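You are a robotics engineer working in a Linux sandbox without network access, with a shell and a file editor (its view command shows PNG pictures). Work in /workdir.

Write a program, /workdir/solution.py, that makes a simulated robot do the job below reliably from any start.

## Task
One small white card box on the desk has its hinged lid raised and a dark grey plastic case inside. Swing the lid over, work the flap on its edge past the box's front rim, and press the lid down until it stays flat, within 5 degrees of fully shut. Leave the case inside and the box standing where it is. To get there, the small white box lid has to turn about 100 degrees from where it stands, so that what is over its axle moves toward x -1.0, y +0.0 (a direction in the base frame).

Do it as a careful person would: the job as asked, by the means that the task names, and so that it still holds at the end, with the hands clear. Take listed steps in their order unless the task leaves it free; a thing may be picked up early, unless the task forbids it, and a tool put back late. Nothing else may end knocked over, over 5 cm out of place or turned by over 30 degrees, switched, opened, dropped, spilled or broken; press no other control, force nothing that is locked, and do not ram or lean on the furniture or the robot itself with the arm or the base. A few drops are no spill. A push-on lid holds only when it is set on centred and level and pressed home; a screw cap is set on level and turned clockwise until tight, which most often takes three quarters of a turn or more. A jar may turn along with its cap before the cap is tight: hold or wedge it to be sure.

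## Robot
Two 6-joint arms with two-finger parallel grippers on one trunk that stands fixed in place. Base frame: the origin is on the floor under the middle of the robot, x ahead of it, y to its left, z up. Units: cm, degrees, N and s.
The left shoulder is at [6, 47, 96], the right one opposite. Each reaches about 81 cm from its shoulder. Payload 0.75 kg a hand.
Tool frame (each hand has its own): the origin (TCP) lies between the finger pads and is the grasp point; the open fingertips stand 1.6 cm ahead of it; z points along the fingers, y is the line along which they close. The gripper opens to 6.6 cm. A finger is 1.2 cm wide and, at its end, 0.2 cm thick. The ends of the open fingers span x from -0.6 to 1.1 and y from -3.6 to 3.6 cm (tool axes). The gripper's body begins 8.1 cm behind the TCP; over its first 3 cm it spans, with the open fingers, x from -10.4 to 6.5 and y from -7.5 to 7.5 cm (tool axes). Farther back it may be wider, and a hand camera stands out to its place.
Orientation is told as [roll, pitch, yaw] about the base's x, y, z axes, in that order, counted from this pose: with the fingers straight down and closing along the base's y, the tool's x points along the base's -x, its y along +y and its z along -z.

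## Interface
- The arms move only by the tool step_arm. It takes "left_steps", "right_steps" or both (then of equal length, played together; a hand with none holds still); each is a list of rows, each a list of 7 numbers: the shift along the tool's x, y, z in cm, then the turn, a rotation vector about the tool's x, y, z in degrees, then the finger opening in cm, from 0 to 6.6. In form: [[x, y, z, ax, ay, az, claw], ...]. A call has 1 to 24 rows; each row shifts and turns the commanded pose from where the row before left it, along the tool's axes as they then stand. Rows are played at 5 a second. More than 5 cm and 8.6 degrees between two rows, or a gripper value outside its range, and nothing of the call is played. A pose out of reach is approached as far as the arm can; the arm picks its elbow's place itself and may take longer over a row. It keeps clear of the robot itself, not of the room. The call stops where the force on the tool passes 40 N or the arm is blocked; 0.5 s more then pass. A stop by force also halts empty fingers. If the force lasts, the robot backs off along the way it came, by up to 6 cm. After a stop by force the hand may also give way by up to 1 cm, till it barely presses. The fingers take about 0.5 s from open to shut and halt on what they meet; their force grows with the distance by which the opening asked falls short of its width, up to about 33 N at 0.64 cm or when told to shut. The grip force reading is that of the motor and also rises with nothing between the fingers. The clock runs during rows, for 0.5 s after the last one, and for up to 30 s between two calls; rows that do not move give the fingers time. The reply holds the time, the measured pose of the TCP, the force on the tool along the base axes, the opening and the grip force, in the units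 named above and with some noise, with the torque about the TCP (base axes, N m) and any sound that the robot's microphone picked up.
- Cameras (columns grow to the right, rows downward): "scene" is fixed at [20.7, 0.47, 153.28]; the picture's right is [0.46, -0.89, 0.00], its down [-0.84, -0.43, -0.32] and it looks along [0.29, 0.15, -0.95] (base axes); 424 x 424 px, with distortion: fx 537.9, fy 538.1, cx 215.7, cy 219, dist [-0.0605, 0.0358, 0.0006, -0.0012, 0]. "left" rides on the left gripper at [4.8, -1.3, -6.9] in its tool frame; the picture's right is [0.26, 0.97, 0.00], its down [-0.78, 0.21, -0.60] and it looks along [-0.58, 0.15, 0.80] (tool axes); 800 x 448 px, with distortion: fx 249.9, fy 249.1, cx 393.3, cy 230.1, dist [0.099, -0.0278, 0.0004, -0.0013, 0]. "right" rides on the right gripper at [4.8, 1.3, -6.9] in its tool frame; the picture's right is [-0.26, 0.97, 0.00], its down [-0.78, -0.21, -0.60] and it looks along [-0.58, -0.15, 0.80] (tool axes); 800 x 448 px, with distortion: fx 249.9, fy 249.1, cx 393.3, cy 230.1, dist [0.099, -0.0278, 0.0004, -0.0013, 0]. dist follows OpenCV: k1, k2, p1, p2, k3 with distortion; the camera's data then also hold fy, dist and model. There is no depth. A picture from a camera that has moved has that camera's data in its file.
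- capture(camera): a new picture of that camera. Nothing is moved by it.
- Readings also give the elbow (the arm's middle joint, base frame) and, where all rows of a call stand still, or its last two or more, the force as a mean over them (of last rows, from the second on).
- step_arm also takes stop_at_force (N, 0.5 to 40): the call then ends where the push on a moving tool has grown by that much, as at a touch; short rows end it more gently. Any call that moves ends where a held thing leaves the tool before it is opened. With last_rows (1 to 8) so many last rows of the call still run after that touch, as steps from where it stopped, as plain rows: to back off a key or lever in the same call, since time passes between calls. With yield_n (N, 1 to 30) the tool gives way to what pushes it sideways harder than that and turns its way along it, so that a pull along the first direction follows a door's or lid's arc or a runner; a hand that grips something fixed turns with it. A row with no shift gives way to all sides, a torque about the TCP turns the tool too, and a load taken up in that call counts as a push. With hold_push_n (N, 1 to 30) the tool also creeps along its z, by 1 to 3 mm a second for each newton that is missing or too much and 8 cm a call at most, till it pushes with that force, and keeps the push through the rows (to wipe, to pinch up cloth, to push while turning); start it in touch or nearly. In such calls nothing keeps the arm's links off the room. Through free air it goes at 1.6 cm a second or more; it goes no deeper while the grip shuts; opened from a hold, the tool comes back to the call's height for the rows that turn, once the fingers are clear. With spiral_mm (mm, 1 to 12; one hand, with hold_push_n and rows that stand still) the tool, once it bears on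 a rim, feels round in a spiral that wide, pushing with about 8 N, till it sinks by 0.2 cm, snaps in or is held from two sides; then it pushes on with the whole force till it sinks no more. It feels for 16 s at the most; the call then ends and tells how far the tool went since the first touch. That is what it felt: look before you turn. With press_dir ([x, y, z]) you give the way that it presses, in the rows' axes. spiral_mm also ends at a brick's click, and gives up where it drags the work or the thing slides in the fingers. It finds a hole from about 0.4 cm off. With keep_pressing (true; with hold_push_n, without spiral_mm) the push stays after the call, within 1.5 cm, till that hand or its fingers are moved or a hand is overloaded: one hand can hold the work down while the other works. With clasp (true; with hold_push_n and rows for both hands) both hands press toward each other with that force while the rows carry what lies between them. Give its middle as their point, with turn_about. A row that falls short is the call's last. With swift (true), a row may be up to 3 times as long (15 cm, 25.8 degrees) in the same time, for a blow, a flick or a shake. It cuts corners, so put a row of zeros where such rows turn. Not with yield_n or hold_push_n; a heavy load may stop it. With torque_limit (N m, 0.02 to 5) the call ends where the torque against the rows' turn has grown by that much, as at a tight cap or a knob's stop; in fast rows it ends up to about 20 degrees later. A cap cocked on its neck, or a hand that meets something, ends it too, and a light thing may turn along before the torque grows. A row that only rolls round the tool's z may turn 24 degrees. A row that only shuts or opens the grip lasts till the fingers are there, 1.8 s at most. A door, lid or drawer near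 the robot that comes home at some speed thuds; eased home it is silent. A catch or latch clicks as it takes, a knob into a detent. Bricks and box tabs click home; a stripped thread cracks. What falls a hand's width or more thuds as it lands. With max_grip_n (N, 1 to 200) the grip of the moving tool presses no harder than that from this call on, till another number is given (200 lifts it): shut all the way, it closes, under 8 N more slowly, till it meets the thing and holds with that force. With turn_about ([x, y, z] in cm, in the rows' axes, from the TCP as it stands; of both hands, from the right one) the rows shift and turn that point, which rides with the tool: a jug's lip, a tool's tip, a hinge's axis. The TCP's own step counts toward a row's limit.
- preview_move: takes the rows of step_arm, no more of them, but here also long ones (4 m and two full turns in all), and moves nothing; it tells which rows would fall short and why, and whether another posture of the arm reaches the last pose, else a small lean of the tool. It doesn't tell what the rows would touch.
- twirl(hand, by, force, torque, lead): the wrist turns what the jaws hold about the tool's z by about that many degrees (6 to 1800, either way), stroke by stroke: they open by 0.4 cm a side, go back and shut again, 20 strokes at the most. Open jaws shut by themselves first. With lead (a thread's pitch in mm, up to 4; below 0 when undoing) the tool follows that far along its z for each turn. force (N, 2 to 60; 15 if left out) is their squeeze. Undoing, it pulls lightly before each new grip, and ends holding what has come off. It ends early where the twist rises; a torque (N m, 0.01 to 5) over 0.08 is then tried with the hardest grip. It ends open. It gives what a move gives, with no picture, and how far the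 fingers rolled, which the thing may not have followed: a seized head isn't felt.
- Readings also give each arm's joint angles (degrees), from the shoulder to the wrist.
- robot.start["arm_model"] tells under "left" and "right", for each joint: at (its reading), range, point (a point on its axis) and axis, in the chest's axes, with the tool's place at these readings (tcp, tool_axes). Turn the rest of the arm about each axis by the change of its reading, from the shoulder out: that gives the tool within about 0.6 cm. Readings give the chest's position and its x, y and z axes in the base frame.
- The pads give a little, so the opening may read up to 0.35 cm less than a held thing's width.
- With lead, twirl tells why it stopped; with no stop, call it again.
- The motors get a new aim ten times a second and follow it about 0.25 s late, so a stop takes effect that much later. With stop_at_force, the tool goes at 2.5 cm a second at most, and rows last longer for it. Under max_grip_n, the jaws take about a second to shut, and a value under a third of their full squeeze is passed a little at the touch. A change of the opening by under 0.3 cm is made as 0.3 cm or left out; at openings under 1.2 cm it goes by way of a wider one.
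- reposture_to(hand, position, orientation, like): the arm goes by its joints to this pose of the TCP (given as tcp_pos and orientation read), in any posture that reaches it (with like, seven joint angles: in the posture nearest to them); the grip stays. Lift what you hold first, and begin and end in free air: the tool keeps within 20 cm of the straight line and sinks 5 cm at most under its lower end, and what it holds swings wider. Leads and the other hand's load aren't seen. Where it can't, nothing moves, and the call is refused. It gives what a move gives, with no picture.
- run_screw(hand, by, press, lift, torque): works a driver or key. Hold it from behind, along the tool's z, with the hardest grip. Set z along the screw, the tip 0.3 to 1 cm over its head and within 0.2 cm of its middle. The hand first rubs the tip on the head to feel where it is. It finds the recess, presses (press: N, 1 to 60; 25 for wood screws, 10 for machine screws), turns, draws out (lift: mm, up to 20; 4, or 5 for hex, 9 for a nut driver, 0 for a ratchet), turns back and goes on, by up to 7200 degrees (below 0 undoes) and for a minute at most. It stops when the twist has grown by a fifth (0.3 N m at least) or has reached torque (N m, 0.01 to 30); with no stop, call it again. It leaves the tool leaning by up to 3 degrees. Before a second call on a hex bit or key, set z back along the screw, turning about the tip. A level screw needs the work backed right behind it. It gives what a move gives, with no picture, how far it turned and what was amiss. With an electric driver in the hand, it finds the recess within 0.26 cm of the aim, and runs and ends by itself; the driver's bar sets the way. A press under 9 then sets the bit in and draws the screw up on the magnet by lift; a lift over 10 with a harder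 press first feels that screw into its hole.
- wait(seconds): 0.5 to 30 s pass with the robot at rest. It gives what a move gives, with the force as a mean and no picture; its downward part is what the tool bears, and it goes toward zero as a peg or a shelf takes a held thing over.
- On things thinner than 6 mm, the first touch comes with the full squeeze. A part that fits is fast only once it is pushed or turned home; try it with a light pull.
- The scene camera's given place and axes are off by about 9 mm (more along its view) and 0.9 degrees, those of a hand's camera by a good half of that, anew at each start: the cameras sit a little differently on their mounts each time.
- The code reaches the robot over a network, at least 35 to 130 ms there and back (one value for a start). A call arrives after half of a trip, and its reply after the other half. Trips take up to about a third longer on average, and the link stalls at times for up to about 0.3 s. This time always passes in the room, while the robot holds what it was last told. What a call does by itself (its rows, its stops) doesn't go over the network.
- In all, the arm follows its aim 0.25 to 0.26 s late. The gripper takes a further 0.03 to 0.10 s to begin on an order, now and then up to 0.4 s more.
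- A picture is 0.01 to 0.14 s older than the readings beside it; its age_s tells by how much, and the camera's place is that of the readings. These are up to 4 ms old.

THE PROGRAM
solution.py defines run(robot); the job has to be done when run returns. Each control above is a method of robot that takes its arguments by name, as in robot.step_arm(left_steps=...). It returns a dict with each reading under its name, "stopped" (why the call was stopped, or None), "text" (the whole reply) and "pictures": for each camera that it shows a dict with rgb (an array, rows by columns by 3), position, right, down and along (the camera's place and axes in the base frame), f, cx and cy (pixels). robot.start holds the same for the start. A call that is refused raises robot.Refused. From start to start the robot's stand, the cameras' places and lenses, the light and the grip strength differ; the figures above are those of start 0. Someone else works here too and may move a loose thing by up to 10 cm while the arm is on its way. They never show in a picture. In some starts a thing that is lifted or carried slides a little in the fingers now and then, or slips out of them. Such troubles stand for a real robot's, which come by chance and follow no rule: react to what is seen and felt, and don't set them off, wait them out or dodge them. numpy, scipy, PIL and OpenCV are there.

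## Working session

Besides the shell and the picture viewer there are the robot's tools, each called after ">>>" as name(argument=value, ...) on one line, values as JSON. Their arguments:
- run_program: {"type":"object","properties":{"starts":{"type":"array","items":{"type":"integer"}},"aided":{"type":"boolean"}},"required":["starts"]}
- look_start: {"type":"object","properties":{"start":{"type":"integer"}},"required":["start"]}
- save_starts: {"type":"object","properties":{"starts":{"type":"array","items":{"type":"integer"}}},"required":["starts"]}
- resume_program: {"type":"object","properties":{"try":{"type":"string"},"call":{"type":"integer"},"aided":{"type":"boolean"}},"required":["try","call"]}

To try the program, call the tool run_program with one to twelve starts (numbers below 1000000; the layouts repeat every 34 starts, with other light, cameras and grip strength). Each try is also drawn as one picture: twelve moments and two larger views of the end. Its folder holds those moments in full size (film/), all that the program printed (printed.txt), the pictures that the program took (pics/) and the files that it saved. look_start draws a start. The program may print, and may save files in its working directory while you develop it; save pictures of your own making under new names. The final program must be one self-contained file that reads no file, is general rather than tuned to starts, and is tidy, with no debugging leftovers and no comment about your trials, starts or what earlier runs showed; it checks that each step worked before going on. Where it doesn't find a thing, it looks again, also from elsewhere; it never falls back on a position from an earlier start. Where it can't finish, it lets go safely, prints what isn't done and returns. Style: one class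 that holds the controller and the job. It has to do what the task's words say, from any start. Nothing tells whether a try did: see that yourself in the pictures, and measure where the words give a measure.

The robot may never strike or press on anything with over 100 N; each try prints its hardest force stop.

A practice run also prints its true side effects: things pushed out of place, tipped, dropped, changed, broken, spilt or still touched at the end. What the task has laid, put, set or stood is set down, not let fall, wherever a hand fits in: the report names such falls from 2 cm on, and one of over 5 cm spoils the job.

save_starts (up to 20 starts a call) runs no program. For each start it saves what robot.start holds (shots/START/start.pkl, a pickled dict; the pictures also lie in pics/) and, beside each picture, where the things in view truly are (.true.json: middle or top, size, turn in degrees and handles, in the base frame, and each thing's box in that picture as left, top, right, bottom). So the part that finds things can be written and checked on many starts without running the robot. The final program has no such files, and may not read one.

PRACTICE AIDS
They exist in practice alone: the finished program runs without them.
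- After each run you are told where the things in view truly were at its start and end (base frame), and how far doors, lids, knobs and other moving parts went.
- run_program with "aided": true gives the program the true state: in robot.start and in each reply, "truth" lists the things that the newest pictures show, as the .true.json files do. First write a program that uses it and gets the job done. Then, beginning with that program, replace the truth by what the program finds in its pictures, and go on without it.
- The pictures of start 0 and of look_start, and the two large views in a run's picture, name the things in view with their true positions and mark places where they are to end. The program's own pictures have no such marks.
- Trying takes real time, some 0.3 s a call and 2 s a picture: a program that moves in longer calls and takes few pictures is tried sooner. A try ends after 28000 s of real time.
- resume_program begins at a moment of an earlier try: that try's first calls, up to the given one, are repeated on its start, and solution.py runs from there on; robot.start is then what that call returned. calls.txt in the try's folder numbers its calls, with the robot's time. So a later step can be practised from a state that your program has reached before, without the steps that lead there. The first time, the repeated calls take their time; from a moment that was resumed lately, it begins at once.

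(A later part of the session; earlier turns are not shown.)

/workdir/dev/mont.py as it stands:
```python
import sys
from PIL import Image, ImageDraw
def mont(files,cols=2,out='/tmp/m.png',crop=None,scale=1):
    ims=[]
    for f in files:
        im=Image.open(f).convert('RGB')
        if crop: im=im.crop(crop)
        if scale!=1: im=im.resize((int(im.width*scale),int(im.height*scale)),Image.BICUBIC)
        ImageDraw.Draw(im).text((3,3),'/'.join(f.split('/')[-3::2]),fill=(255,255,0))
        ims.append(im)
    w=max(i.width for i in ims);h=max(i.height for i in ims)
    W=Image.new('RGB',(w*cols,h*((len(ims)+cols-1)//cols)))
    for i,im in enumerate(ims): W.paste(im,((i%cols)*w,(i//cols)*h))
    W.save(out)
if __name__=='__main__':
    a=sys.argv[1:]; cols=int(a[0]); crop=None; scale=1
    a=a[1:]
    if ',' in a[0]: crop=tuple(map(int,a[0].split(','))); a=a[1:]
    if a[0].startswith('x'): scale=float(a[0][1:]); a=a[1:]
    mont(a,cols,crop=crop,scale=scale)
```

>>> run_program(starts=[2,0,1,3], aided=true)

```text
start 2: the program ran to its end; ended at 125 s after 96 calls; force stops 0; side effects: none; picture: runs/015_start2/film.png
truly, at the start (base frame, cm): small white box lid middle [49.0, 1.1, 76.4], turned to 99.6 degrees (shut 0.0, open 150.0); small white box tuck flap middle [49.1, 1.1, 79.5], turned to -36.6 degrees (shut -40.0, open 20.0); board case middle [45.5, 1.0, 72.0], turned -90.0 degrees; small white box middle [45.4, 1.0, 71.9], turned -90.0 degrees; brown camera box middle [50.5, 0.1, 73.0], turned -91.0 degrees; brown camera box lid middle [52.0, 0.1, 73.0], turned to -0.0 degrees (shut 0.0, open 150.0); right ear cup middle [61.7, -1.9, 75.6], turned to 0.0 degrees (shut 0.0, open 25.0); right speaker grille middle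 [76.1, 23.3, 84.9], turned -91.0 degrees; headphones middle [64.6, -8.9, 74.4], turned -90.0 degrees; desk crank middle [35.7, 4.6, 60.2], turned to -0.0 degrees (shut 0.0, open 14400.0); computer mouse middle [40.8, 30.5, 59.0], turned -77.0 degrees; left ear cup middle [67.5, -1.9, 75.6], turned to -0.0 degrees (shut 0.0, open -25.0)
truly, at the end (base frame, cm): small white box lid middle [45.3, 1.4, 73.3], turned to -0.0 degrees (shut 0.0, open 150.0); small white box middle [45.3, 1.4, 71.9], turned -96.0 degrees; brown camera box middle [50.5, 0.1, 73.0], turned -91.0 degrees; brown camera box lid middle [52.0, 0.1, 73.0], turned to -0.0 degrees (shut 0.0, open 150.0); right ear cup middle [61.7, -1.9, 75.6], turned to 0.0 degrees (shut 0.0, open 25.0); right speaker grille middle [76.1, 23.3, 84.9], turned -91.0 degrees; desk crank middle [35.7, 4.6, 60.2], turned to -0.0 degrees (shut 0.0, open 14400.0); headphones middle [64.6, -8.9, 74.4], turned -90.0 degrees; computer mouse middle [40.8, 30.5, 59.0], turned -77.0 degrees; left ear cup middle [67.5, -1.9, 75.6], turned to -0.0 degrees (shut 0.0, open -25.0)
truly, parts that move: small white box lid turns from 0 (shut) to 150 (open) degrees: 99.6 at the start, -0 to 99.6 on the way, -0 at the end; small white box tuck flap turns from -40 (shut) to 20 (open) degrees: -36.6 at the start, -36.9 to 20 on the way, -0.2 at the end; brown camera box lid turns from 0 (shut) to 150 (open) degrees: -0 at the start, -0 to -0 on the way, -0 at the end; right ear cup turns from 0 (shut) to 25 (open) degrees: 0 at the start, 0 to 0 on the way, 0 at the end; desk crank turns from 0 (shut) to 14400 (open) degrees: -0 at the start, -0 to -0 on the way, -0 at the end; left ear cup turns from 0 (shut) to -25 (open) degrees: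 -0 at the start, -0 to -0 on the way, -0 at the end; right key slides from 0 (shut) to 4 (open) mm: -0 at the start, -0 to -0 on the way, -0 at the end; down key slides from 0 (shut) to 4 (open) mm: -0 at the start, -0 to -0 on the way, -0 at the end
survey None lid 100.1 sp 36 TRUE [45.4, 1.0, 71.9] -90.0 lid 99.6 splay 36.6; tuck_flap True lid 7.9 sp -5 TRUE [45.2, 1.5, 71.9] -95.0 lid 7.3 splay -4.6; survey None lid 0.4 sp 29 TRUE [45.2, 1.4, 71.9] -95.0 lid -0.0 splay 0.2; Drawing back: the lid did not come up again.
survey None lid -0.1 sp -3 TRUE [45.3, 1.4, 71.9] -96.0 lid -0.0 splay nan; The box is shut: its flap is inside and its lid within 0.1 degrees of flat.

start 0: the program ran to its end; ended at 154 s after 108 calls; force stops 0; side effects: none; picture: runs/015_start0/film.png
truly, at the start (base frame, cm): small white box lid middle [54.0, 6.1, 76.4], turned to 99.6 degrees (shut 0.0, open 150.0); small white box tuck flap middle [54.1, 6.1, 79.5], turned to -36.6 degrees (shut -40.0, open 20.0); board case middle [50.5, 6.0, 72.0], turned -90.0 degrees; small white box middle [50.4, 6.0, 71.9], turned -90.0 degrees; brown camera box middle [55.5, 5.1, 73.0], turned -91.0 degrees; brown camera box lid middle [57.0, 5.1, 73.0], turned to -0.0 degrees (shut 0.0, open 150.0); desk crank middle [40.7, 9.6, 60.2], turned to -0.0 degrees (shut 0.0, open 14400.0); headphones middle [69.6, -3.9, 74.4], turned -90.0 degrees; right ear cup middle [66.7, 3.1, 75.6], turned to 0.0 degrees (shut 0.0, open 25.0); computer mouse middle [45.8, 35.5, 59.0], turned -77.0 degrees; left ear cup middle [72.5, 3.1, 75.6], turned to -0.0 degrees (shut 0.0, open -25.0); mouse mat middle [48.9, 35.4, 56.9], turned -90.0 degrees; headphone pouch middle [74.5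, 0.8, 71.2], turned -90.0 degrees
truly, at the end (base frame, cm): small white box lid middle [50.5, 6.0, 73.3], turned to -0.0 degrees (shut 0.0, open 150.0); small white box middle [50.5, 6.0, 71.9], turned -85.0 degrees; brown camera box middle [55.5, 5.1, 73.0], turned -91.0 degrees; brown camera box lid middle [57.0, 5.1, 73.0], turned to -0.0 degrees (shut 0.0, open 150.0); desk crank middle [40.7, 9.6, 60.2], turned to -0.0 degrees (shut 0.0, open 14400.0); headphones middle [69.6, -3.9, 74.4], turned -90.0 degrees; right ear cup middle [66.7, 3.1, 75.6], turned to 0.0 degrees (shut 0.0, open 25.0); computer mouse middle [45.8, 35.5, 59.0], turned -77.0 degrees; left ear cup middle [72.5, 3.1, 75.6], turned to -0.0 degrees (shut 0.0, open -25.0); mouse mat middle [48.9, 35.4, 56.9], turned -90.0 degrees
truly, parts that move: small white box lid turns from 0 (shut) to 150 (open) degrees: 99.6 at the start, -0 to 99.6 on the way, -0 at the end; small white box tuck flap turns from -40 (shut) to 20 (open) degrees: -36.6 at the start, -36.9 to 20 on the way, -0.2 at the end; brown camera box lid turns from 0 (shut) to 150 (open) degrees: -0 at the start, -0 to -0 on the way, -0 at the end; desk crank turns from 0 (shut) to 14400 (open) degrees: -0 at the start, -0 to -0 on the way, -0 at the end; right ear cup turns from 0 (shut) to 25 (open) degrees: 0 at the start, 0 to 0 on the way, 0 at the end; left ear cup turns from 0 (shut) to -25 (open) degrees: -0 at the start, -0 to -0 on the way, -0 at the end; right key slides from 0 (shut) to 4 (open) mm: -0 at the start, -0 to -0 on the way, -0 at the end; Up key slides from 0 (shut) to 4 (open) mm: -0 at the start, -0 to -0 on the way, -0 at the end
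survey None lid 99.7 sp 36 TRUE [50.4, 6.0, 71.9] -90.0 lid 99.6 splay 36.6; Drawing back: the left camera lost sight of the box.
survey None lid 17.1 sp 38 TRUE [50.4, 6.0, 71.9] -90.0 lid 17.0 splay 36.9; Drawing back: the right hand does not reach the box.
survey None lid 8.1 sp -2 TRUE [50.5, 5.9, 71.9] -86.0 lid 7.5 splay -4.7; survey None lid 0.2 sp -3 TRUE [50.5, 6.0, 71.9] -85.0 lid -0.0 splay 0.2; The box is shut: its flap is inside and its lid within 0.2 degrees of flat.

start 1: the program ran to its end; ended at 139 s after 100 calls; force stops 0; side effects: none; picture: runs/015_start1/film.png
truly, at the start (base frame, cm): small white box lid middle [49.0, -3.9, 76.4], turned to 99.6 degrees (shut 0.0, open 150.0); small white box tuck flap middle [49.1, -3.9, 79.5], turned to -36.6 degrees (shut -40.0, open 20.0); brown camera box middle [50.5, -4.9, 73.0], turned -91.0 degrees; board case middle [45.5, -4.0, 72.0], turned -90.0 degrees; brown camera box lid middle [52.0, -4.9, 73.0], turned to -0.0 degrees (shut 0.0, open 150.0); small white box middle [45.4, -4.0, 71.9], turned -90.0 degrees; headphones middle [64.6, -13.9, 74.4], turned -90.0 degrees; right ear cup middle [61.7, -6.9, 75.6], turned to 0.0 degrees (shut 0.0, open 25.0); left ear cup middle [67.5, -6.9, 75.6], turned to -0.0 degrees (shut 0.0, open -25.0); headphone pouch middle [69.5, -9.2, 71.2], turned -90.0 degrees; desk crank middle [35.7, -0.4, 60.2], turned to -0.0 degrees (shut 0.0, open 14400.0)
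truly, at the end (base frame, cm): small white box lid middle [46.0, -4.1, 73.8], turned to 9.3 degrees (shut 0.0, open 150.0); small white box tuck flap middle [42.9, -4.3, 73.9], turned to -36.9 degrees (shut -40.0, open 20.0); brown camera box middle [50.7, -4.9, 73.0], turned -88.0 degrees; board case middle [46.0, -4.0, 72.0], turned -88.0 degrees; brown camera box lid middle [52.2, -4.9, 73.0], turned to -0.0 degrees (shut 0.0, open 150.0); small white box middle [46.0, -4.1, 71.9], turned -86.0 degrees; headphones middle [64.6, -13.9, 74.4], turned -90.0 degrees; right ear cup middle [61.7, -6.9, 75.6], turned to 0.0 degrees (shut 0.0, open 25.0); left ear cup middle [67.5, -6.9, 75.6], turned to -0.0 degrees (shut 0.0, open -25.0); headphone pouch middle [69.5, -9.2, 71.2], turned -90.0 degrees; desk crank middle [35.7, -0.4, 60.2], turned to -0.0 degrees (shut 0.0, open 14400.0)
truly, parts that move: small white box lid turns from 0 (shut) to 150 (open) degrees: 99.6 at the start, 9.3 to 99.6 on the way, 9.3 at the end; small white box tuck flap turns from -40 (shut) to 20 (open) degrees: -36.6 at the start, -36.9 to -7.6 on the way, -36.9 at the end; brown camera box lid turns from 0 (shut) to 150 (open) degrees: -0 at the start, -0 to -0 on the way, -0 at the end; right ear cup turns from 0 (shut) to 25 (open) degrees: 0 at the start, 0 to 0 on the way, 0 at the end; left ear cup turns from 0 (shut) to -25 (open) degrees: -0 at the start, -0 to -0 on the way, -0 at the end; desk crank turns from 0 (shut) to 14400 (open) degrees: -0 at the start, -0 to -0 on the way, -0 at the end; right key slides from 0 (shut) to 4 (open) mm: -0 at the start, -0 to -0 on the way, -0 at the end; Up key slides from 0 (shut) to 4 (open) mm: -0 at the start, -0 to -0 on the way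, -0 at the end
survey None lid 97.5 sp 33 TRUE [45.4, -4.0, 71.9] -90.0 lid 99.6 splay 36.6; Drawing back: the left camera lost sight of the box.
survey None lid 16.0 sp 38 TRUE [45.4, -4.0, 71.9] -90.0 lid 15.8 splay 36.9; Drawing back: the right camera lost sight of the box.
survey None lid 9.4 sp 37 TRUE [46.0, -4.1, 71.9] -86.0 lid 9.3 splay 36.9; Drawing back: the right camera lost sight of the box.
Not done: the box is not known to be shut, as the right camera lost sight of the box.

start 3: the program ran to its end; ended at 143 s after 109 calls; force stops 0; side effects: none; picture: runs/015_start3/film.png
truly, at the start (base frame, cm): small white box lid middle [54.0, 6.1, 76.4], turned to 99.6 degrees (shut 0.0, open 150.0); small white box tuck flap middle [54.1, 6.1, 79.5], turned to -36.6 degrees (shut -40.0, open 20.0); board case middle [50.5, 6.0, 72.0], turned -90.0 degrees; small white box middle [50.4, 6.0, 71.9], turned -90.0 degrees; brown camera box lid middle [57.0, 5.1, 73.0], turned to -0.0 degrees (shut 0.0, open 150.0); headphones middle [69.6, -3.9, 74.4], turned -90.0 degrees; right ear cup middle [66.7, 3.1, 75.6], turned to 0.0 degrees (shut 0.0, open 25.0); desk crank middle [40.7, 9.6, 60.2], turned to -0.0 degrees (shut 0.0, open 14400.0); left ear cup middle [72.5, 3.1, 75.6], turned to -0.0 degrees (shut 0.0, open -25.0); computer mouse middle [45.8, 35.5, 59.0], turned -77.0 degrees; headphone pouch middle [74.5, 0.8, 71.2], turned -90.0 degrees
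truly, at the end (base frame, cm): small white box lid middle [50.3, 6.1, 73.8], turned to 8.5 degrees (shut 0.0, open 150.0); small white box tuck flap middle [47.6, 5.9, 73.6], turned to 5.0 degrees (shut -40.0, open 20.0); board case middle [50.4, 6.1, 72.0], turned -86.0 degrees; small white box middle [50.3, 6.1, 71.9], turned -86.0 degrees; brown camera box middle [55.5, 5.1, 73.0], turned -91.0 degrees; brown camera box lid middle [57.0, 5.1, 73.0], turned to -0.0 degrees (shut 0.0, open 150.0); headphones middle [69.6, -3.9, 74.4], turned -90.0 degrees; right ear cup middle [66.7, 3.1, 75.6], turned to 0.0 degrees (shut 0.0, open 25.0); desk crank middle [40.7, 9.6, 60.2], turned to -0.0 degrees (shut 0.0, open 14400.0); left ear cup middle [72.5, 3.1, 75.6], turned to -0.0 degrees (shut 0.0, open -25.0)
truly, parts that move: small white box lid turns from 0 (shut) to 150 (open) degrees: 99.6 at the start, 8.5 to 99.6 on the way, 8.5 at the end; small white box tuck flap turns from -40 (shut) to 20 (open) degrees: -36.6 at the start, -37.6 to 20 on the way, 5 at the end; brown camera box lid turns from 0 (shut) to 150 (open) degrees: -0 at the start, -0 to -0 on the way, -0 at the end; right ear cup turns from 0 (shut) to 25 (open) degrees: 0 at the start, 0 to 0 on the way, 0 at the end; desk crank turns from 0 (shut) to 14400 (open) degrees: -0 at the start, -0 to -0 on the way, -0 at the end; left ear cup turns from 0 (shut) to -25 (open) degrees: -0 at the start, -0 to -0 on the way, -0 at the end; right key slides from 0 (shut) to 4 (open) mm: -0 at the start, -0 to -0 on the way, -0 at the end; down key slides from 0 (shut) to 4 (open) mm: -0 at the start, -0 to -0 on the way, -0 at the end
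survey None lid 99.7 sp 34 TRUE [50.4, 6.0, 71.9] -90.0 lid 99.6 splay 36.6; Drawing back: the left camera lost sight of the box.
survey None lid 18.1 sp 37 TRUE [50.4, 6.0, 71.9] -90.0 lid 17.7 splay 36.9; Drawing back: the right hand does not reach the box.
survey None lid 9.8 sp 36 TRUE [50.3, 6.0, 71.9] -88.0 lid 9.3 splay 36.8; Drawing back: the right hand does not reach the box.
Not done: the box is not known to be shut, as the right hand does not reach the box.
```

```bash
cd /workdir && cat runs/015_start1/log.txt | cut -c1-210
```

```text
== take_posts
scene True [47.7 -2.8 69.7] -0.0 TRUE [45.4, -4.0, 71.9] -90.0 lid 99.6 splay 36.6
t=5.2 r -> [-9. -3. 12.] err [ 0.14 -0.03  0.03]  
t=6.6 r -> [-12.   0.  12.] err [ 0.05 -0.13 -0.07]  
t=10.6 l -> [-3. 16. 12.] err [-0.02 -0.   -0.1 ]  
scene True [47.7 -2.8 69.7] 0.1 TRUE [45.4, -4.0, 71.9] -90.0 lid 99.6 splay 36.6
t=13.2 r -> [-8.  -3.5  7. ] err [0.21 0.04 0.04]  
  #2 r ok  lid 96.8 sp 30 [131  22  10] [157  29  41] at [-8.39 -2.56  4.93] d [ 0.16  1.79 -1.05]  skew [ 3.5  1.7 -2. ] TRUE [45.4, -4.0, 71.9] -90.0 lid 99.6 splay 36.6
t=15.3 l -> [-1. 10.  7.] err [-0.16 -0.08  0.03]  
  #4 l ok  lid 99.4 sp 30 [137  58  43] [142  70  44] at [ 1.9  11.28  6.36] d [ 3.06  1.35 -0.67]  skew [ 1.8 -0.3 -1.5] TRUE [45.4, -4.0, 71.9] -90.0 lid 99.6 splay 36.6
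== survey
  #5 r ok  lid 97.5 sp 23 [134  23  14] [161  28  41] at [-8.31 -2.68  4.77] d [ 0.09 -0.02 -0.08]  skew [ 3.1  1.4 -2.1] TRUE [45.4, -4.0, 71.9] -90.0 lid 99.6 splay 36.6
  #6 l ok  lid 99.0 sp 33 [133  56  43] [142  68  44] at [ 1.91 11.31  6.42] d [0.01 0.04 0.06]  skew [ 1.8 -0.  -1.4] TRUE [45.4, -4.0, 71.9] -90.0 lid 99.6 splay 36.6
== swing_lid
t=20.4 l -> [5.8  8.   7.13] err [-0.23 -0.07 -0.07]  
  #7 l ok  lid 99.8 sp 33 [141  14   0] [178  20   0] at [5.4  7.78 7.63] d [-0.17  0.21  0.25]  skew [ 1.5  0.1 -1.7] TRUE [45.4, -4.0, 71.9] -90.0 lid 99.6 splay 36.6
t=22.6 l -> [5.98 3.   7.48] err [-0.08 -0.01 -0.11]  
t=26.6 l -> [-0.96  3.    5.88] err [-0.02  0.02 -0.27]  
  #8 r ok  lid 32.9 sp 28 [113  37  27] [154  58  31] at [-8.17 -2.86  4.44] d [ 0.16  0.03 -0.1 ]  skew [ 2.3  1.1 -2.4] TRUE [45.4, -4.0, 71.9] -90.0 lid 31.7 splay 36.9
t=28.6 l -> [-1.47  2.65  4.98] err [ 0.12 -0.07  0.12]  
  #9 r ok  lid 21.3 sp 27 [116  27  27] [140  43  31] at [-7.9  -2.83  4.29] d [ 0.27  0.05 -0.12]  skew [ 1.5 -0.1 -3.2] TRUE [45.4, -4.0, 71.9] -90.0 lid 20.9 splay 36.9
t=29.8 l -> [-1.41  2.58  4.93] err [-0.02 -0.01  0.05]  
  #10 r ok  lid 19.8 sp 28 [116  26  27] [138  42  31] at [-7.83 -2.86  4.28] d [ 0.08 -0.02  0.01]  skew [ 1.1 -0.6 -3.6] TRUE [45.4, -4.0, 71.9] -90.0 lid 19.4 splay 36.9
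t=31.1 l -> [-1.43  3.37  6.48] err [ 0.07 -0.02 -0.14]  
== back_box
t=33.3 l -> [4.4 6.  1.6] err [-0.05 -0.18  0.11]  
  #11 l ok  lid 19.4 sp 27 [64  0  3] [93 12 20] at [4.57 5.65 1.52] d [ 0.22 -0.18 -0.19]  skew [ 1.8 -0.3 -0.9] TRUE [45.4, -4.0, 71.9] -90.0 lid 15.8 splay 36.9
t=34.9 l -> [4.3 3.7 1.7] err [ 0.03 -0.1  -0.04]  
  #12 l BAD lid 19.3 sp 27 [72  1  2] [106  27  18] at [4.33 3.6  1.66] d [0. 0. 0.]  skew [ 1.8 -0.3 -0.9] TRUE [45.4, -4.0, 71.9] -90.0 lid 15.8 splay 36.9
  #13 l BAD lid 19.3 sp 27 [70  1  2] [106  30  18] at [4.33 3.6  1.66] d [0. 0. 0.]  skew [ 1.8 -0.3 -0.9] TRUE [45.4, -4.0, 71.9] -90.0 lid 15.8 splay 36.9
== withdraw
== withdraw
== take_posts
scene False [47.7 -2.8 69.7] 0.1 TRUE [45.4, -4.0, 71.9] -90.0 lid 15.8 splay 36.9
t=55.2 r -> [-9. -3. 12.] err [ 0.04 -0.18 -0.14]  
t=58.6 l -> [-3. 16. 12.] err [-0.18  0.11 -0.18]  
scene False [47.7 -2.8 69.7] 0.1 TRUE [45.4, -4.0, 71.9] -90.0 lid 15.8 splay 36.9
t=60.2 r -> [-8.  -3.5  7. ] err [ 0.16 -0.17 -0.  ]  
  #15 r ok  lid 16.0 sp 30 [121  58  40] [160  58  44] at [-8.47 -4.5   5.93] d [ 0.14  0.06 -0.01]  skew [ 0.9 -0.9 -3.9] TRUE [45.4, -4.0, 71.9] -90.0 lid 15.8 splay 36.9
t=62.6 l -> [-1. 10.  7.] err [ 0.07 -0.05  0.03]  
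  #17 l ok  lid 15.1 sp 37 [88 60 42] [90 61 43] at [-1.05  9.86  6.99] d [-0.11 -0.1  -0.04]  skew [ 1.4 -0.4 -1.4] TRUE [45.4, -4.0, 71.9] -90.0 lid 15.8 splay 36.9
== survey
  #18 r ok  lid 16.0 sp 35 [129  57  43] [160  58  44] at [-8.56 -4.53  5.81] d [-0.05 -0.03 -0.02]  skew [ 1.  -1.1 -3.5] TRUE [45.4, -4.0, 71.9] -90.0 lid 15.8 splay 36.9
  #19 l ok  lid 15.1 sp 38 [87 59 42] [90 61 43] at [-1.03  9.84  7.02] d [ 0.01 -0.02  0.03]  skew [ 1.5 -0.3 -1.4] TRUE [45.4, -4.0, 71.9] -90.0 lid 15.8 splay 36.9
== back_box
t=68.7 l -> [4.4 6.  1.6] err [-0.05 -0.08 -0.13]  
  #20 l ok  lid 15.7 sp 44 [71 11  3] [95 11 19] at [4.36 6.17 1.49] d [0.   0.25 0.01]  skew [ 1.7 -0.3 -1.7] TRUE [45.4, -4.0, 71.9] -90.0 lid 15.8 splay 36.9
t=70.3 l -> [4.3 3.7 1.7] err [0.01 0.01 0.06]  
  #21 l ok  lid 15.6 sp 37 [91 39  4] [117  42  15] at [4.27 3.75 1.82] d [-0.04  0.04  0.06]  skew [ 1.9 -0.1 -2.2] TRUE [45.4, -4.0, 71.9] -90.0 lid 15.8 splay 36.9
t=71.6 l -> [3.92 3.7  1.7 ] err [ 0.03 -0.01 -0.06]  
== tuck_flap
t=73.7 r -> [-5.5  0.5  5.5] err [ 0.11 -0.05 -0.01]  
  #22 r ok  lid 15.8 sp 37 [72 31 36] [72 31 36] at [-5.24  0.67  5.63] d [0.15 0.23 0.14]  skew [ 0.9 -0.5 -3.5] TRUE [45.4, -4.0, 71.9] -90.0 lid 15.8 splay 36.9
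t=75.8 r -> [-4.21  2.5   4.06] err [ 0.13 -0.13 -0.04]  
  #23 r ok  lid 15.9 sp 37 [44 31 30] [58 31 30] at [-4.06  2.4   4.04] d [0.02 0.03 0.02] s 1.30 o 0.78 skew [ 0.9 -0.4 -3.5] TRUE [45.4, -4.0, 71.9] -90.0 lid 15.8 splay 36.9
t=77.1 r -> [-3.35  2.9   3.88] err [0.1  0.02 0.01]  
  #24 r ok  lid 16.2 sp 35 [40 31 21] [52 31 21] at [-3.17  2.99  3.88] d [ 0.08  0.06 -0.01] s 0.71 o 0.12 skew [ 1.  -0.4 -3.6] TRUE [45.4, -4.0, 71.9] -90.0 lid 15.7 splay 33.9
t=78.8 r -> [-3.    3.04  3.63] err [0.16 0.   0.17]  
  #25 r ok  lid 15.7 sp 23 [50 30 22] [52 31 22] at [-3.    2.95  3.86] d [-0.16 -0.1   0.06] s 0.53 o 0.15 skew [ 1.  -0.7 -4.4] TRUE [45.5, -3.9, 71.9] -91.0 lid 15.1 splay 25.2
t=80.8 r -> [-2.78  3.01  3.47] err [-0.02  0.08  0.09]  
  #26 r ok  lid 11.1 sp 10 [28 31  1] [28 32  1] at [-2.86  3.    3.54] d [-0.07 -0.09 -0.03] s 0.24 o 0.12 skew [ 1.1 -0.7 -4.8] TRUE [45.5, -3.9, 72.0] -91.0 lid 10.5 splay 12.0
t=82.7 r -> [-2.55  3.1   3.19] err [-0.11  0.21  0.2 ]  
  #27 r ok  lid 9.8 sp 8 [25 32  1] [28 32  1] at [-2.85  3.1   3.31] d [-0.18 -0.21 -0.08] s 0.32 o 0.07 skew [ 1.1 -0.6 -5.9] TRUE [45.6, -3.6, 72.0] -92.0 lid 9.4 splay 9.4
t=84.9 r -> [-2.55  3.19  2.91] err [-0.17  0.27  0.33]  
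  #28 r ok  lid 9.2 sp 8 [25 32  1] [28 32  1] at [-2.85  3.15  3.21] d [-0.13 -0.31 -0.04] s 0.35 o 0.06 skew [ 1.1 -0.6 -8.2] TRUE [45.7, -3.4, 72.0] -94.0 lid 9.5 splay 8.8
t=87.3 r -> [-2.55  3.24  2.7 ] err [-0.11  0.24  0.5 ]  
  #29 r ok  lid 9.0 sp 1 [20 31  1] [28 33  1] at [-2.84  3.26  3.1 ] d [-0.18 -0.22 -0.1 ] s 0.43 o 0.07 skew [ 1.1 -0.6 -9.8] TRUE [45.8, -3.1, 72.0] -96.0 lid 9.5 splay 7.6
t=89.8 r -> [-3.74  2.86  3.9 ] err [ 0.07 -0.25 -0.3 ]  
  #30 r BAD lid 4.6 sp -3 [ 6 26  0] [33 33  1] at [-3.67  2.61  3.6 ] d [0. 0. 0.] s -0.51 o 0.94 skew [ 1.1 -0.6 -9.8] TRUE [46.0, -4.1, 71.9] -87.0 lid 9.4 splay 36.9
  #31 r BAD lid 4.6 sp -2 [ 9 26  1] [33 33  1] at [-3.67  2.61  3.6 ] d [0. 0. 0.] s -0.51 o 0.94 skew [ 1.1 -0.6 -9.8] TRUE [46.0, -4.1, 71.9] -87.0 lid 9.4 splay 36.9
== withdraw
== withdraw
== take_posts
scene False [47.7 -2.8 69.7] 0.1 TRUE [46.0, -4.1, 71.9] -86.0 lid 9.3 splay 36.9
t=109.9 r -> [-9. -3. 12.] err [ 0.02 -0.06  0.11]  
t=113.6 l -> [-3. 16. 12.] err [-0.23  0.18 -0.29]  
scene False [47.7 -2.8 69.7] 0.1 TRUE [46.0, -4.1, 71.9] -86.0 lid 9.3 splay 36.9
t=115.3 r -> [-8.  -3.5  7. ] err [ 0.07 -0.08  0.11]  
  #33 r ok  lid 9.4 sp 1 [84 53  0] [115  54   7] at [-9.25 -2.68  6.05] d [-0.56  1.79 -0.  ]  skew [ 0.8  0.  -0.1] TRUE [46.0, -4.1, 71.9] -86.0 lid 9.3 splay 36.9
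t=117.6 l -> [-1. 10.  7.] err [-0.05 -0.13  0.03]  
  #35 l ok  lid 8.6 sp 0 [32 79  0] [75 93  2] at [-0.81  9.27  6.47] d [ 0.24 -0.6  -0.55]  skew [ 2.4 -0.1  2.1] TRUE [46.0, -4.1, 71.9] -86.0 lid 9.3 splay 36.9
== survey
  #36 r ok  lid 9.4 sp 1 [84 53  0] [116  54   7] at [-9.29 -2.75  5.95] d [-0.02  0.02 -0.  ]  skew [ 0.7 -0.2  0. ] TRUE [46.0, -4.1, 71.9] -86.0 lid 9.3 splay 36.9
  #37 l ok  lid 8.7 sp 37 [78 62 42] [82 63 42] at [-1.01  9.78  6.85] d [-0.2   0.51  0.38]  skew [ 1.8 -0.1  1.9] TRUE [46.0, -4.1, 71.9] -86.0 lid 9.3 splay 36.9
== lift_lid
t=123.3 r -> [-5.5  0.5  4. ] err [ 0.15 -0.07  0.07]  
  #38 r BAD lid 9.5 sp 37 [19 31  4] [33 31  4] at [-5.35  0.43  4.07] d [0. 0. 0.]  skew [ 0.7 -0.2  0. ] TRUE [46.0, -4.1, 71.9] -86.0 lid 9.3 splay 36.9
  #39 r BAD lid 9.5 sp 36 [16 31  4] [34 31  4] at [-5.35  0.43  4.07] d [0. 0. 0.]  skew [ 0.7 -0.2  0. ] TRUE [46.0, -4.1, 71.9] -86.0 lid 9.3 splay 36.9
== withdraw
== withdraw
```

```bash
cd /workdir && for s in 2 0 3; do echo START $s; awk '/== tuck_flap/{p=1} /== (press_lid|withdraw|return)/{p=0} p' runs/015_start$s/log.txt | cut -c1-200 | sed -e 's/ TRUE//' ; done; python3 - <<'EOF'
import pickle
d=pickle.load(open('/workdir/runs/015_start1/fit_027.pkl','rb'))
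print(d[5])
EOF
```

```text
START 2
== tuck_flap
t=34.8 r -> [-5.5  0.5  5.5] err [ 0.14 -0.19 -0.12]  
  #13 r ok  lid 15.9 sp 35 [73 29 35] [74 31 36] at [-5.44  0.28  5.35] d [-0.08 -0.03 -0.02]  skew [ 0.8  0.  -0.5] [45.4, 1.0, 71.9] -90.0 lid 15.7 splay 36.9
t=36.7 r -> [-4.2   2.5   4.08] err [ 0.07 -0.08 -0.06]  
  #14 r ok  lid 16.0 sp 34 [57 31 28] [58 31 28] at [-4.1   2.6   3.96] d [ 0.04  0.17 -0.06] s 1.35 o 0.81 skew [ 0.9  0.  -0.4] [45.4, 1.0, 71.9] -90.0 lid 15.7 splay 36.9
t=37.8 r -> [-3.35  2.9   3.88] err [ 0.01 -0.    0.01]  
  #15 r ok  lid 16.0 sp 35 [30 31 21] [30 31 21] at [-3.35  2.95  3.84] d [-0.01  0.05 -0.05] s 0.86 o 0.22 skew [ 1.   0.  -0.4] [45.4, 1.0, 71.9] -90.0 lid 15.7 splay 36.9
t=39.5 r -> [-3.    3.06  3.61] err [ 0.09  0.02 -0.08]  
  #16 r ok  lid 15.2 sp 10 [45 32 20] [48 32 20] at [-2.89  3.15  3.53] d [0.02 0.07 0.  ] s 0.68 o 0.04 skew [ 1.1 -0.1 -0.4] [45.4, 1.0, 72.0] -90.0 lid 14.7 splay 9.0
t=40.7 r -> [-2.78  3.18  3.42] err [-0.03  0.05 -0.04]  
  #17 r ok  lid 10.3 sp 19 [27 32  0] [27 32  1] at [-2.86  3.2   3.37] d [-0.04 -0.03 -0.  ] s 0.32 o 0.03 skew [ 1.1 -0.1 -0.7] [45.4, 1.0, 72.0] -90.0 lid 9.9 splay 14.3
t=42.3 r -> [-2.55  3.3   3.14] err [-0.22  0.24  0.  ]  
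  #18 r ok  lid 9.8 sp 2 [27 32 20] [27 32 20] at [-2.85  3.39  3.14] d [-0.08 -0.15 -0.  ] s 0.48 o 0.07 skew [ 1.1 -0.1 -1.5] [45.4, 1.1, 72.0] -91.0 lid 9.7 splay 3.3
t=43.9 r -> [-2.47  3.5   3.14] err [-0.26  0.35 -0.1 ]  
  #19 r ok  lid 10.0 sp -8 [41 32 20] [46 33 20] at [-2.76  3.91  2.99] d [-0.03  0.06 -0.05] s 0.61 o 0.06 skew [ 1.   0.1 -1.5] [45.4, 1.1, 72.0] -91.0 lid 9.8 splay -7.2
t=45.7 r -> [-2.39  4.02  3.14] err [-0.14  0.07 -0.22]  
  #20 r ok  lid 9.4 sp -22 [41 46 20] [45 48 20] at [-2.61  3.9   2.98] d [-0.08 -0.19  0.06] s 0.58 o 0.05 skew [ 1.1 -0.2 -2.4] [45.4, 1.2, 72.0] -92.0 lid 9.3 splay -20.0
t=47.1 r -> [-2.39  3.96  2.86] err [-0.17  0.17 -0.13]  
  #21 r ok  lid 7.0 sp -16 [38 47  0] [44 47  0] at [-2.63  3.87  2.75] d [-0.07 -0.27  0.03] s 0.56 o -0.00 skew [ 1.1 -0.7 -4.3] [45.4, 1.3, 72.0] -93.0 lid 6.8 splay -20.0
t=48.5 r -> [-2.39  3.94  2.7 ] err [-0.18  0.2   0.02]  
  #22 r ok  lid 7.0 sp -16 [40 48  0] [44 48  0] at [-2.62  3.92  2.71] d [-0.04 -0.22 -0.01] s 0.60 o -0.01 skew [ 1.1 -1.1 -6.5] [45.3, 1.5, 72.0] -96.0 lid 6.8 splay -20.0
t=50.8 r -> [-3.52  3.52  3.51] err [-0.12 -0.15 -0.77]  
  #23 r ok  lid 7.9 sp -5 [32 32  2] [35 33  2] at [-3.49  3.35  2.8 ] d [ 0.14 -0.02  0.05] s 0.64 o 0.75 skew [ 1.1 -0.6 -6.6] [45.2, 1.5, 71.9] -95.0 lid 7.3 splay -4.6
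START 0
== tuck_flap
t=70.7 r -> [-5.5  0.5  5.5] err [ 0.28 -0.2  -0.16]  
  #20 r ok  lid 17.2 sp 38 [68 31 35] [68 31 36] at [-4.99  0.25  5.44] d [ 0.24 -0.05  0.1 ]  skew [ 2.4  3.6 -5.1] [50.3, 6.0, 71.9] -89.0 lid 17.0 splay 36.9
t=72.8 r -> [-4.18  2.5   4.21] err [ 0.09 -0.01  0.05]  
  #21 r ok  lid 17.3 sp 36 [50 31 28] [52 31 28] at [-4.04  2.46  4.33] d [ 0.05 -0.02  0.07] s 1.24 o 0.90 skew [ 2.6  3.8 -4.8] [50.3, 6.0, 71.9] -89.0 lid 17.0 splay 36.9
t=74.1 r -> [-3.33  2.9   4.03] err [ 0.14 -0.1   0.06]  
  #22 r ok  lid 17.5 sp 35 [45 31 19] [47 31 19] at [-3.16  2.75  4.11] d [ 0.03 -0.05  0.03] s 0.67 o 0.21 skew [ 2.8  3.7 -4.3] [50.3, 6.0, 71.9] -89.0 lid 17.0 splay 36.9
t=75.8 r -> [-2.98  2.81  3.78] err [0.1  0.18 0.03]  
  #23 r ok  lid 15.7 sp 15 [45 29 19] [46 31 19] at [-2.85  2.97  3.8 ] d [ 0.02 -0.02 -0.01] s 0.47 o 0.06 skew [ 3.   3.4 -4.4] [50.3, 6.1, 71.9] -89.0 lid 14.8 splay 15.0
t=77.5 r -> [-2.78  2.99  3.46] err [ 0.11 -0.08  0.06]  
  #24 r ok  lid 11.7 sp -2 [42 32 20] [44 32 20] at [-2.75  3.    3.49] d [-0.09  0.09 -0.03] s 0.31 o 0.06 skew [ 3.1  3.5 -3.2] [50.4, 6.0, 72.0] -88.0 lid 11.0 splay -1.5
t=79.2 r -> [-2.55  3.06  3.18] err [-0.03  0.22  0.07]  
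  #25 r ok  lid 11.0 sp -21 [41 33 20] [42 33 20] at [-2.63  3.44  3.21] d [-0.05  0.16 -0.03] s 0.50 o 0.06 skew [ 3.2  3.7 -1.6] [50.6, 5.9, 72.0] -86.0 lid 10.7 splay -20.0
START 3
== tuck_flap
t=64.9 r -> [-5.5  0.5  5.5] err [ 0.15 -0.18 -0.03]  
  #20 r ok  lid 17.9 sp 36 [74 31 37] [75 31 37] at [-5.37  0.47  5.36] d [-0.01  0.15 -0.11]  skew [ 0.9 -1.2  1.8] [50.3, 6.0, 71.9] -89.0 lid 17.7 splay 36.9
t=66.8 r -> [-4.16  2.5   4.3 ] err [ 0.03 -0.07 -0.17]  
  #21 r ok  lid 18.0 sp 36 [61 30 30] [62 31 31] at [-4.13  2.45  4.06] d [ 0.01  0.03 -0.06] s 1.53 o 0.69 skew [ 0.9 -1.4  1.7] [50.3, 6.0, 71.9] -89.0 lid 17.7 splay 36.9
t=67.9 r -> [-3.31  2.9   4.11] err [ 0.02  0.01 -0.01]  
  #22 r ok  lid 18.1 sp 35 [51 31 23] [54 31 23] at [-3.26  2.97  4.06] d [ 0.02  0.05 -0.04] s 0.84 o 0.18 skew [ 0.9 -1.5  1.7] [50.3, 6.0, 71.9] -89.0 lid 17.7 splay 36.9
t=69.4 r -> [-2.96  3.06  3.84] err [0.05 0.22 0.16]  
  #23 r ok  lid 17.4 sp 21 [53 31 22] [54 31 22] at [-2.9   3.27  4.  ] d [ 0.01 -0.   -0.  ] s 0.52 o 0.09 skew [ 1.  -1.5  1.5] [50.3, 6.1, 71.9] -89.0 lid 16.9 splay 22.8
t=71.2 r -> [-2.75  3.32  3.64] err [0.01 0.09 0.09]  
  #24 r ok  lid 13.2 sp 6 [49 32 22] [51 32 22] at [-2.78  3.41  3.73] d [-0.04  0.01  0.01] s 0.24 o 0.09 skew [ 1.  -1.7  1.7] [50.3, 6.0, 72.0] -88.0 lid 12.7 splay 7.8
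== tuck_flap
t=119.8 r -> [-5.5  0.5  5.5] err [-0.02 -0.14  0.  ]  
  #36 r ok  lid 18.0 sp 36 [75 30 38] [76 31 38] at [-5.4   0.38  5.47] d [ 0.12  0.02 -0.03]  skew [ 0.8 -1.2  3.9] [50.3, 6.0, 71.9] -87.0 lid 17.8 splay 37.6
t=121.7 r -> [-4.16  2.5   4.31] err [ 0.03 -0.1  -0.18]  
  #37 r ok  lid 18.0 sp 35 [60 31 31] [62 31 31] at [-4.05  2.42  4.04] d [ 0.07  0.02 -0.09] s 1.48 o 0.63 skew [ 0.8 -1.3  3.8] [50.3, 6.0, 71.9] -87.0 lid 17.8 splay 37.6
t=122.8 r -> [-3.31  2.9   4.11] err [-0.01 -0.01 -0.07]  
  #38 r ok  lid 18.2 sp 34 [50 31 23] [53 31 23] at [-3.3   2.89  4.01] d [ 0.01 -0.   -0.02] s 0.90 o 0.17 skew [ 1.  -1.5  3.6] [50.3, 6.0, 71.9] -87.0 lid 17.8 splay 35.5
t=124.3 r -> [-2.96  2.99  3.85] err [-0.05  0.07 -0.01]  
  #39 r ok  lid 17.4 sp 17 [51 31 22] [53 31 22] at [-2.98  3.09  3.81] d [ 0.02  0.03 -0.03] s 0.72 o 0.08 skew [ 1.  -1.5  3.6] [50.3, 6.0, 71.9] -87.0 lid 16.9 splay 17.8
t=125.7 r -> [-2.75  3.16  3.64] err [-0.04  0.07  0.  ]  
  #40 r ok  lid 12.6 sp 9 [29 31 22] [29 32 22] at [-2.81  3.2   3.65] d [-0.02 -0.04  0.  ] s 0.28 o 0.08 skew [ 1.1 -1.5  3.2] [50.3, 6.0, 72.0] -87.0 lid 12.2 splay 10.5
t=127.5 r -> [-2.55  3.28  3.36] err [-0.09  0.16 -0.02]  
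  #41 r ok  lid 10.9 sp -14 [48 32 21] [49 33 21] at [-2.72  3.34  3.3 ] d [-0.08 -0.1  -0.04] s 0.40 o 0.08 skew [ 1.1 -1.5  2.9] [50.3, 6.1, 72.0] -87.0 lid 10.7 splay -14.0
t=128.8 r -> [-2.55  3.39  3.08] err [-0.08  0.11 -0.08]  
  #42 r ok  lid 9.2 sp -16 [43 32  0] [48 33  0] at [-2.68  3.34  3.1 ] d [-0.05 -0.15  0.09] s 0.43 o 0.04 skew [ 1.1 -1.9  2.5] [50.3, 6.1, 72.0] -88.0 lid 8.7 splay -20.0
{'small white box lid': {'name': 'small white box lid', 'centre': [45.7, -3.6, 73.8], 'handles': [[42.6, -3.5, 74.3]], 'moves': 'turns', 'axis': [0.04, 1.0, 0.0], 'pivot': [48.7, -3.8, 73.4], 'now': 9.4, 'shut_open': [0.0, 150.0]}, 'small white box tuck flap': {'name': 'small white box tuck flap', 'centre': [42.8, -3.5, 73.7], 'moves': 'turns', 'axis': [-0.04, -1.0, 0.0], 'pivot': [43.0, -3.5, 74.3], 'now': -9.4, 'shut_open': [-40.0, 20.0]}, 'small white box': {'name': 'small white box', 'centre': [45.6, -3.6, 72.0], 'size': [9.2, 6.2, 2.5], 'yaw': -92.0, 'tilt': 0, 'foot_top_z': [70.7, 73.3]}}
```

```bash
cd /workdir && R=runs/015_start1; python3 dev/mont.py 2 $R/fit_002.jpg $R/fit_012.jpg $R/fit_024.jpg $R/fit_028.jpg $R/fit_030.jpg $R/fit_038.jpg
```

```text
(no output)
```

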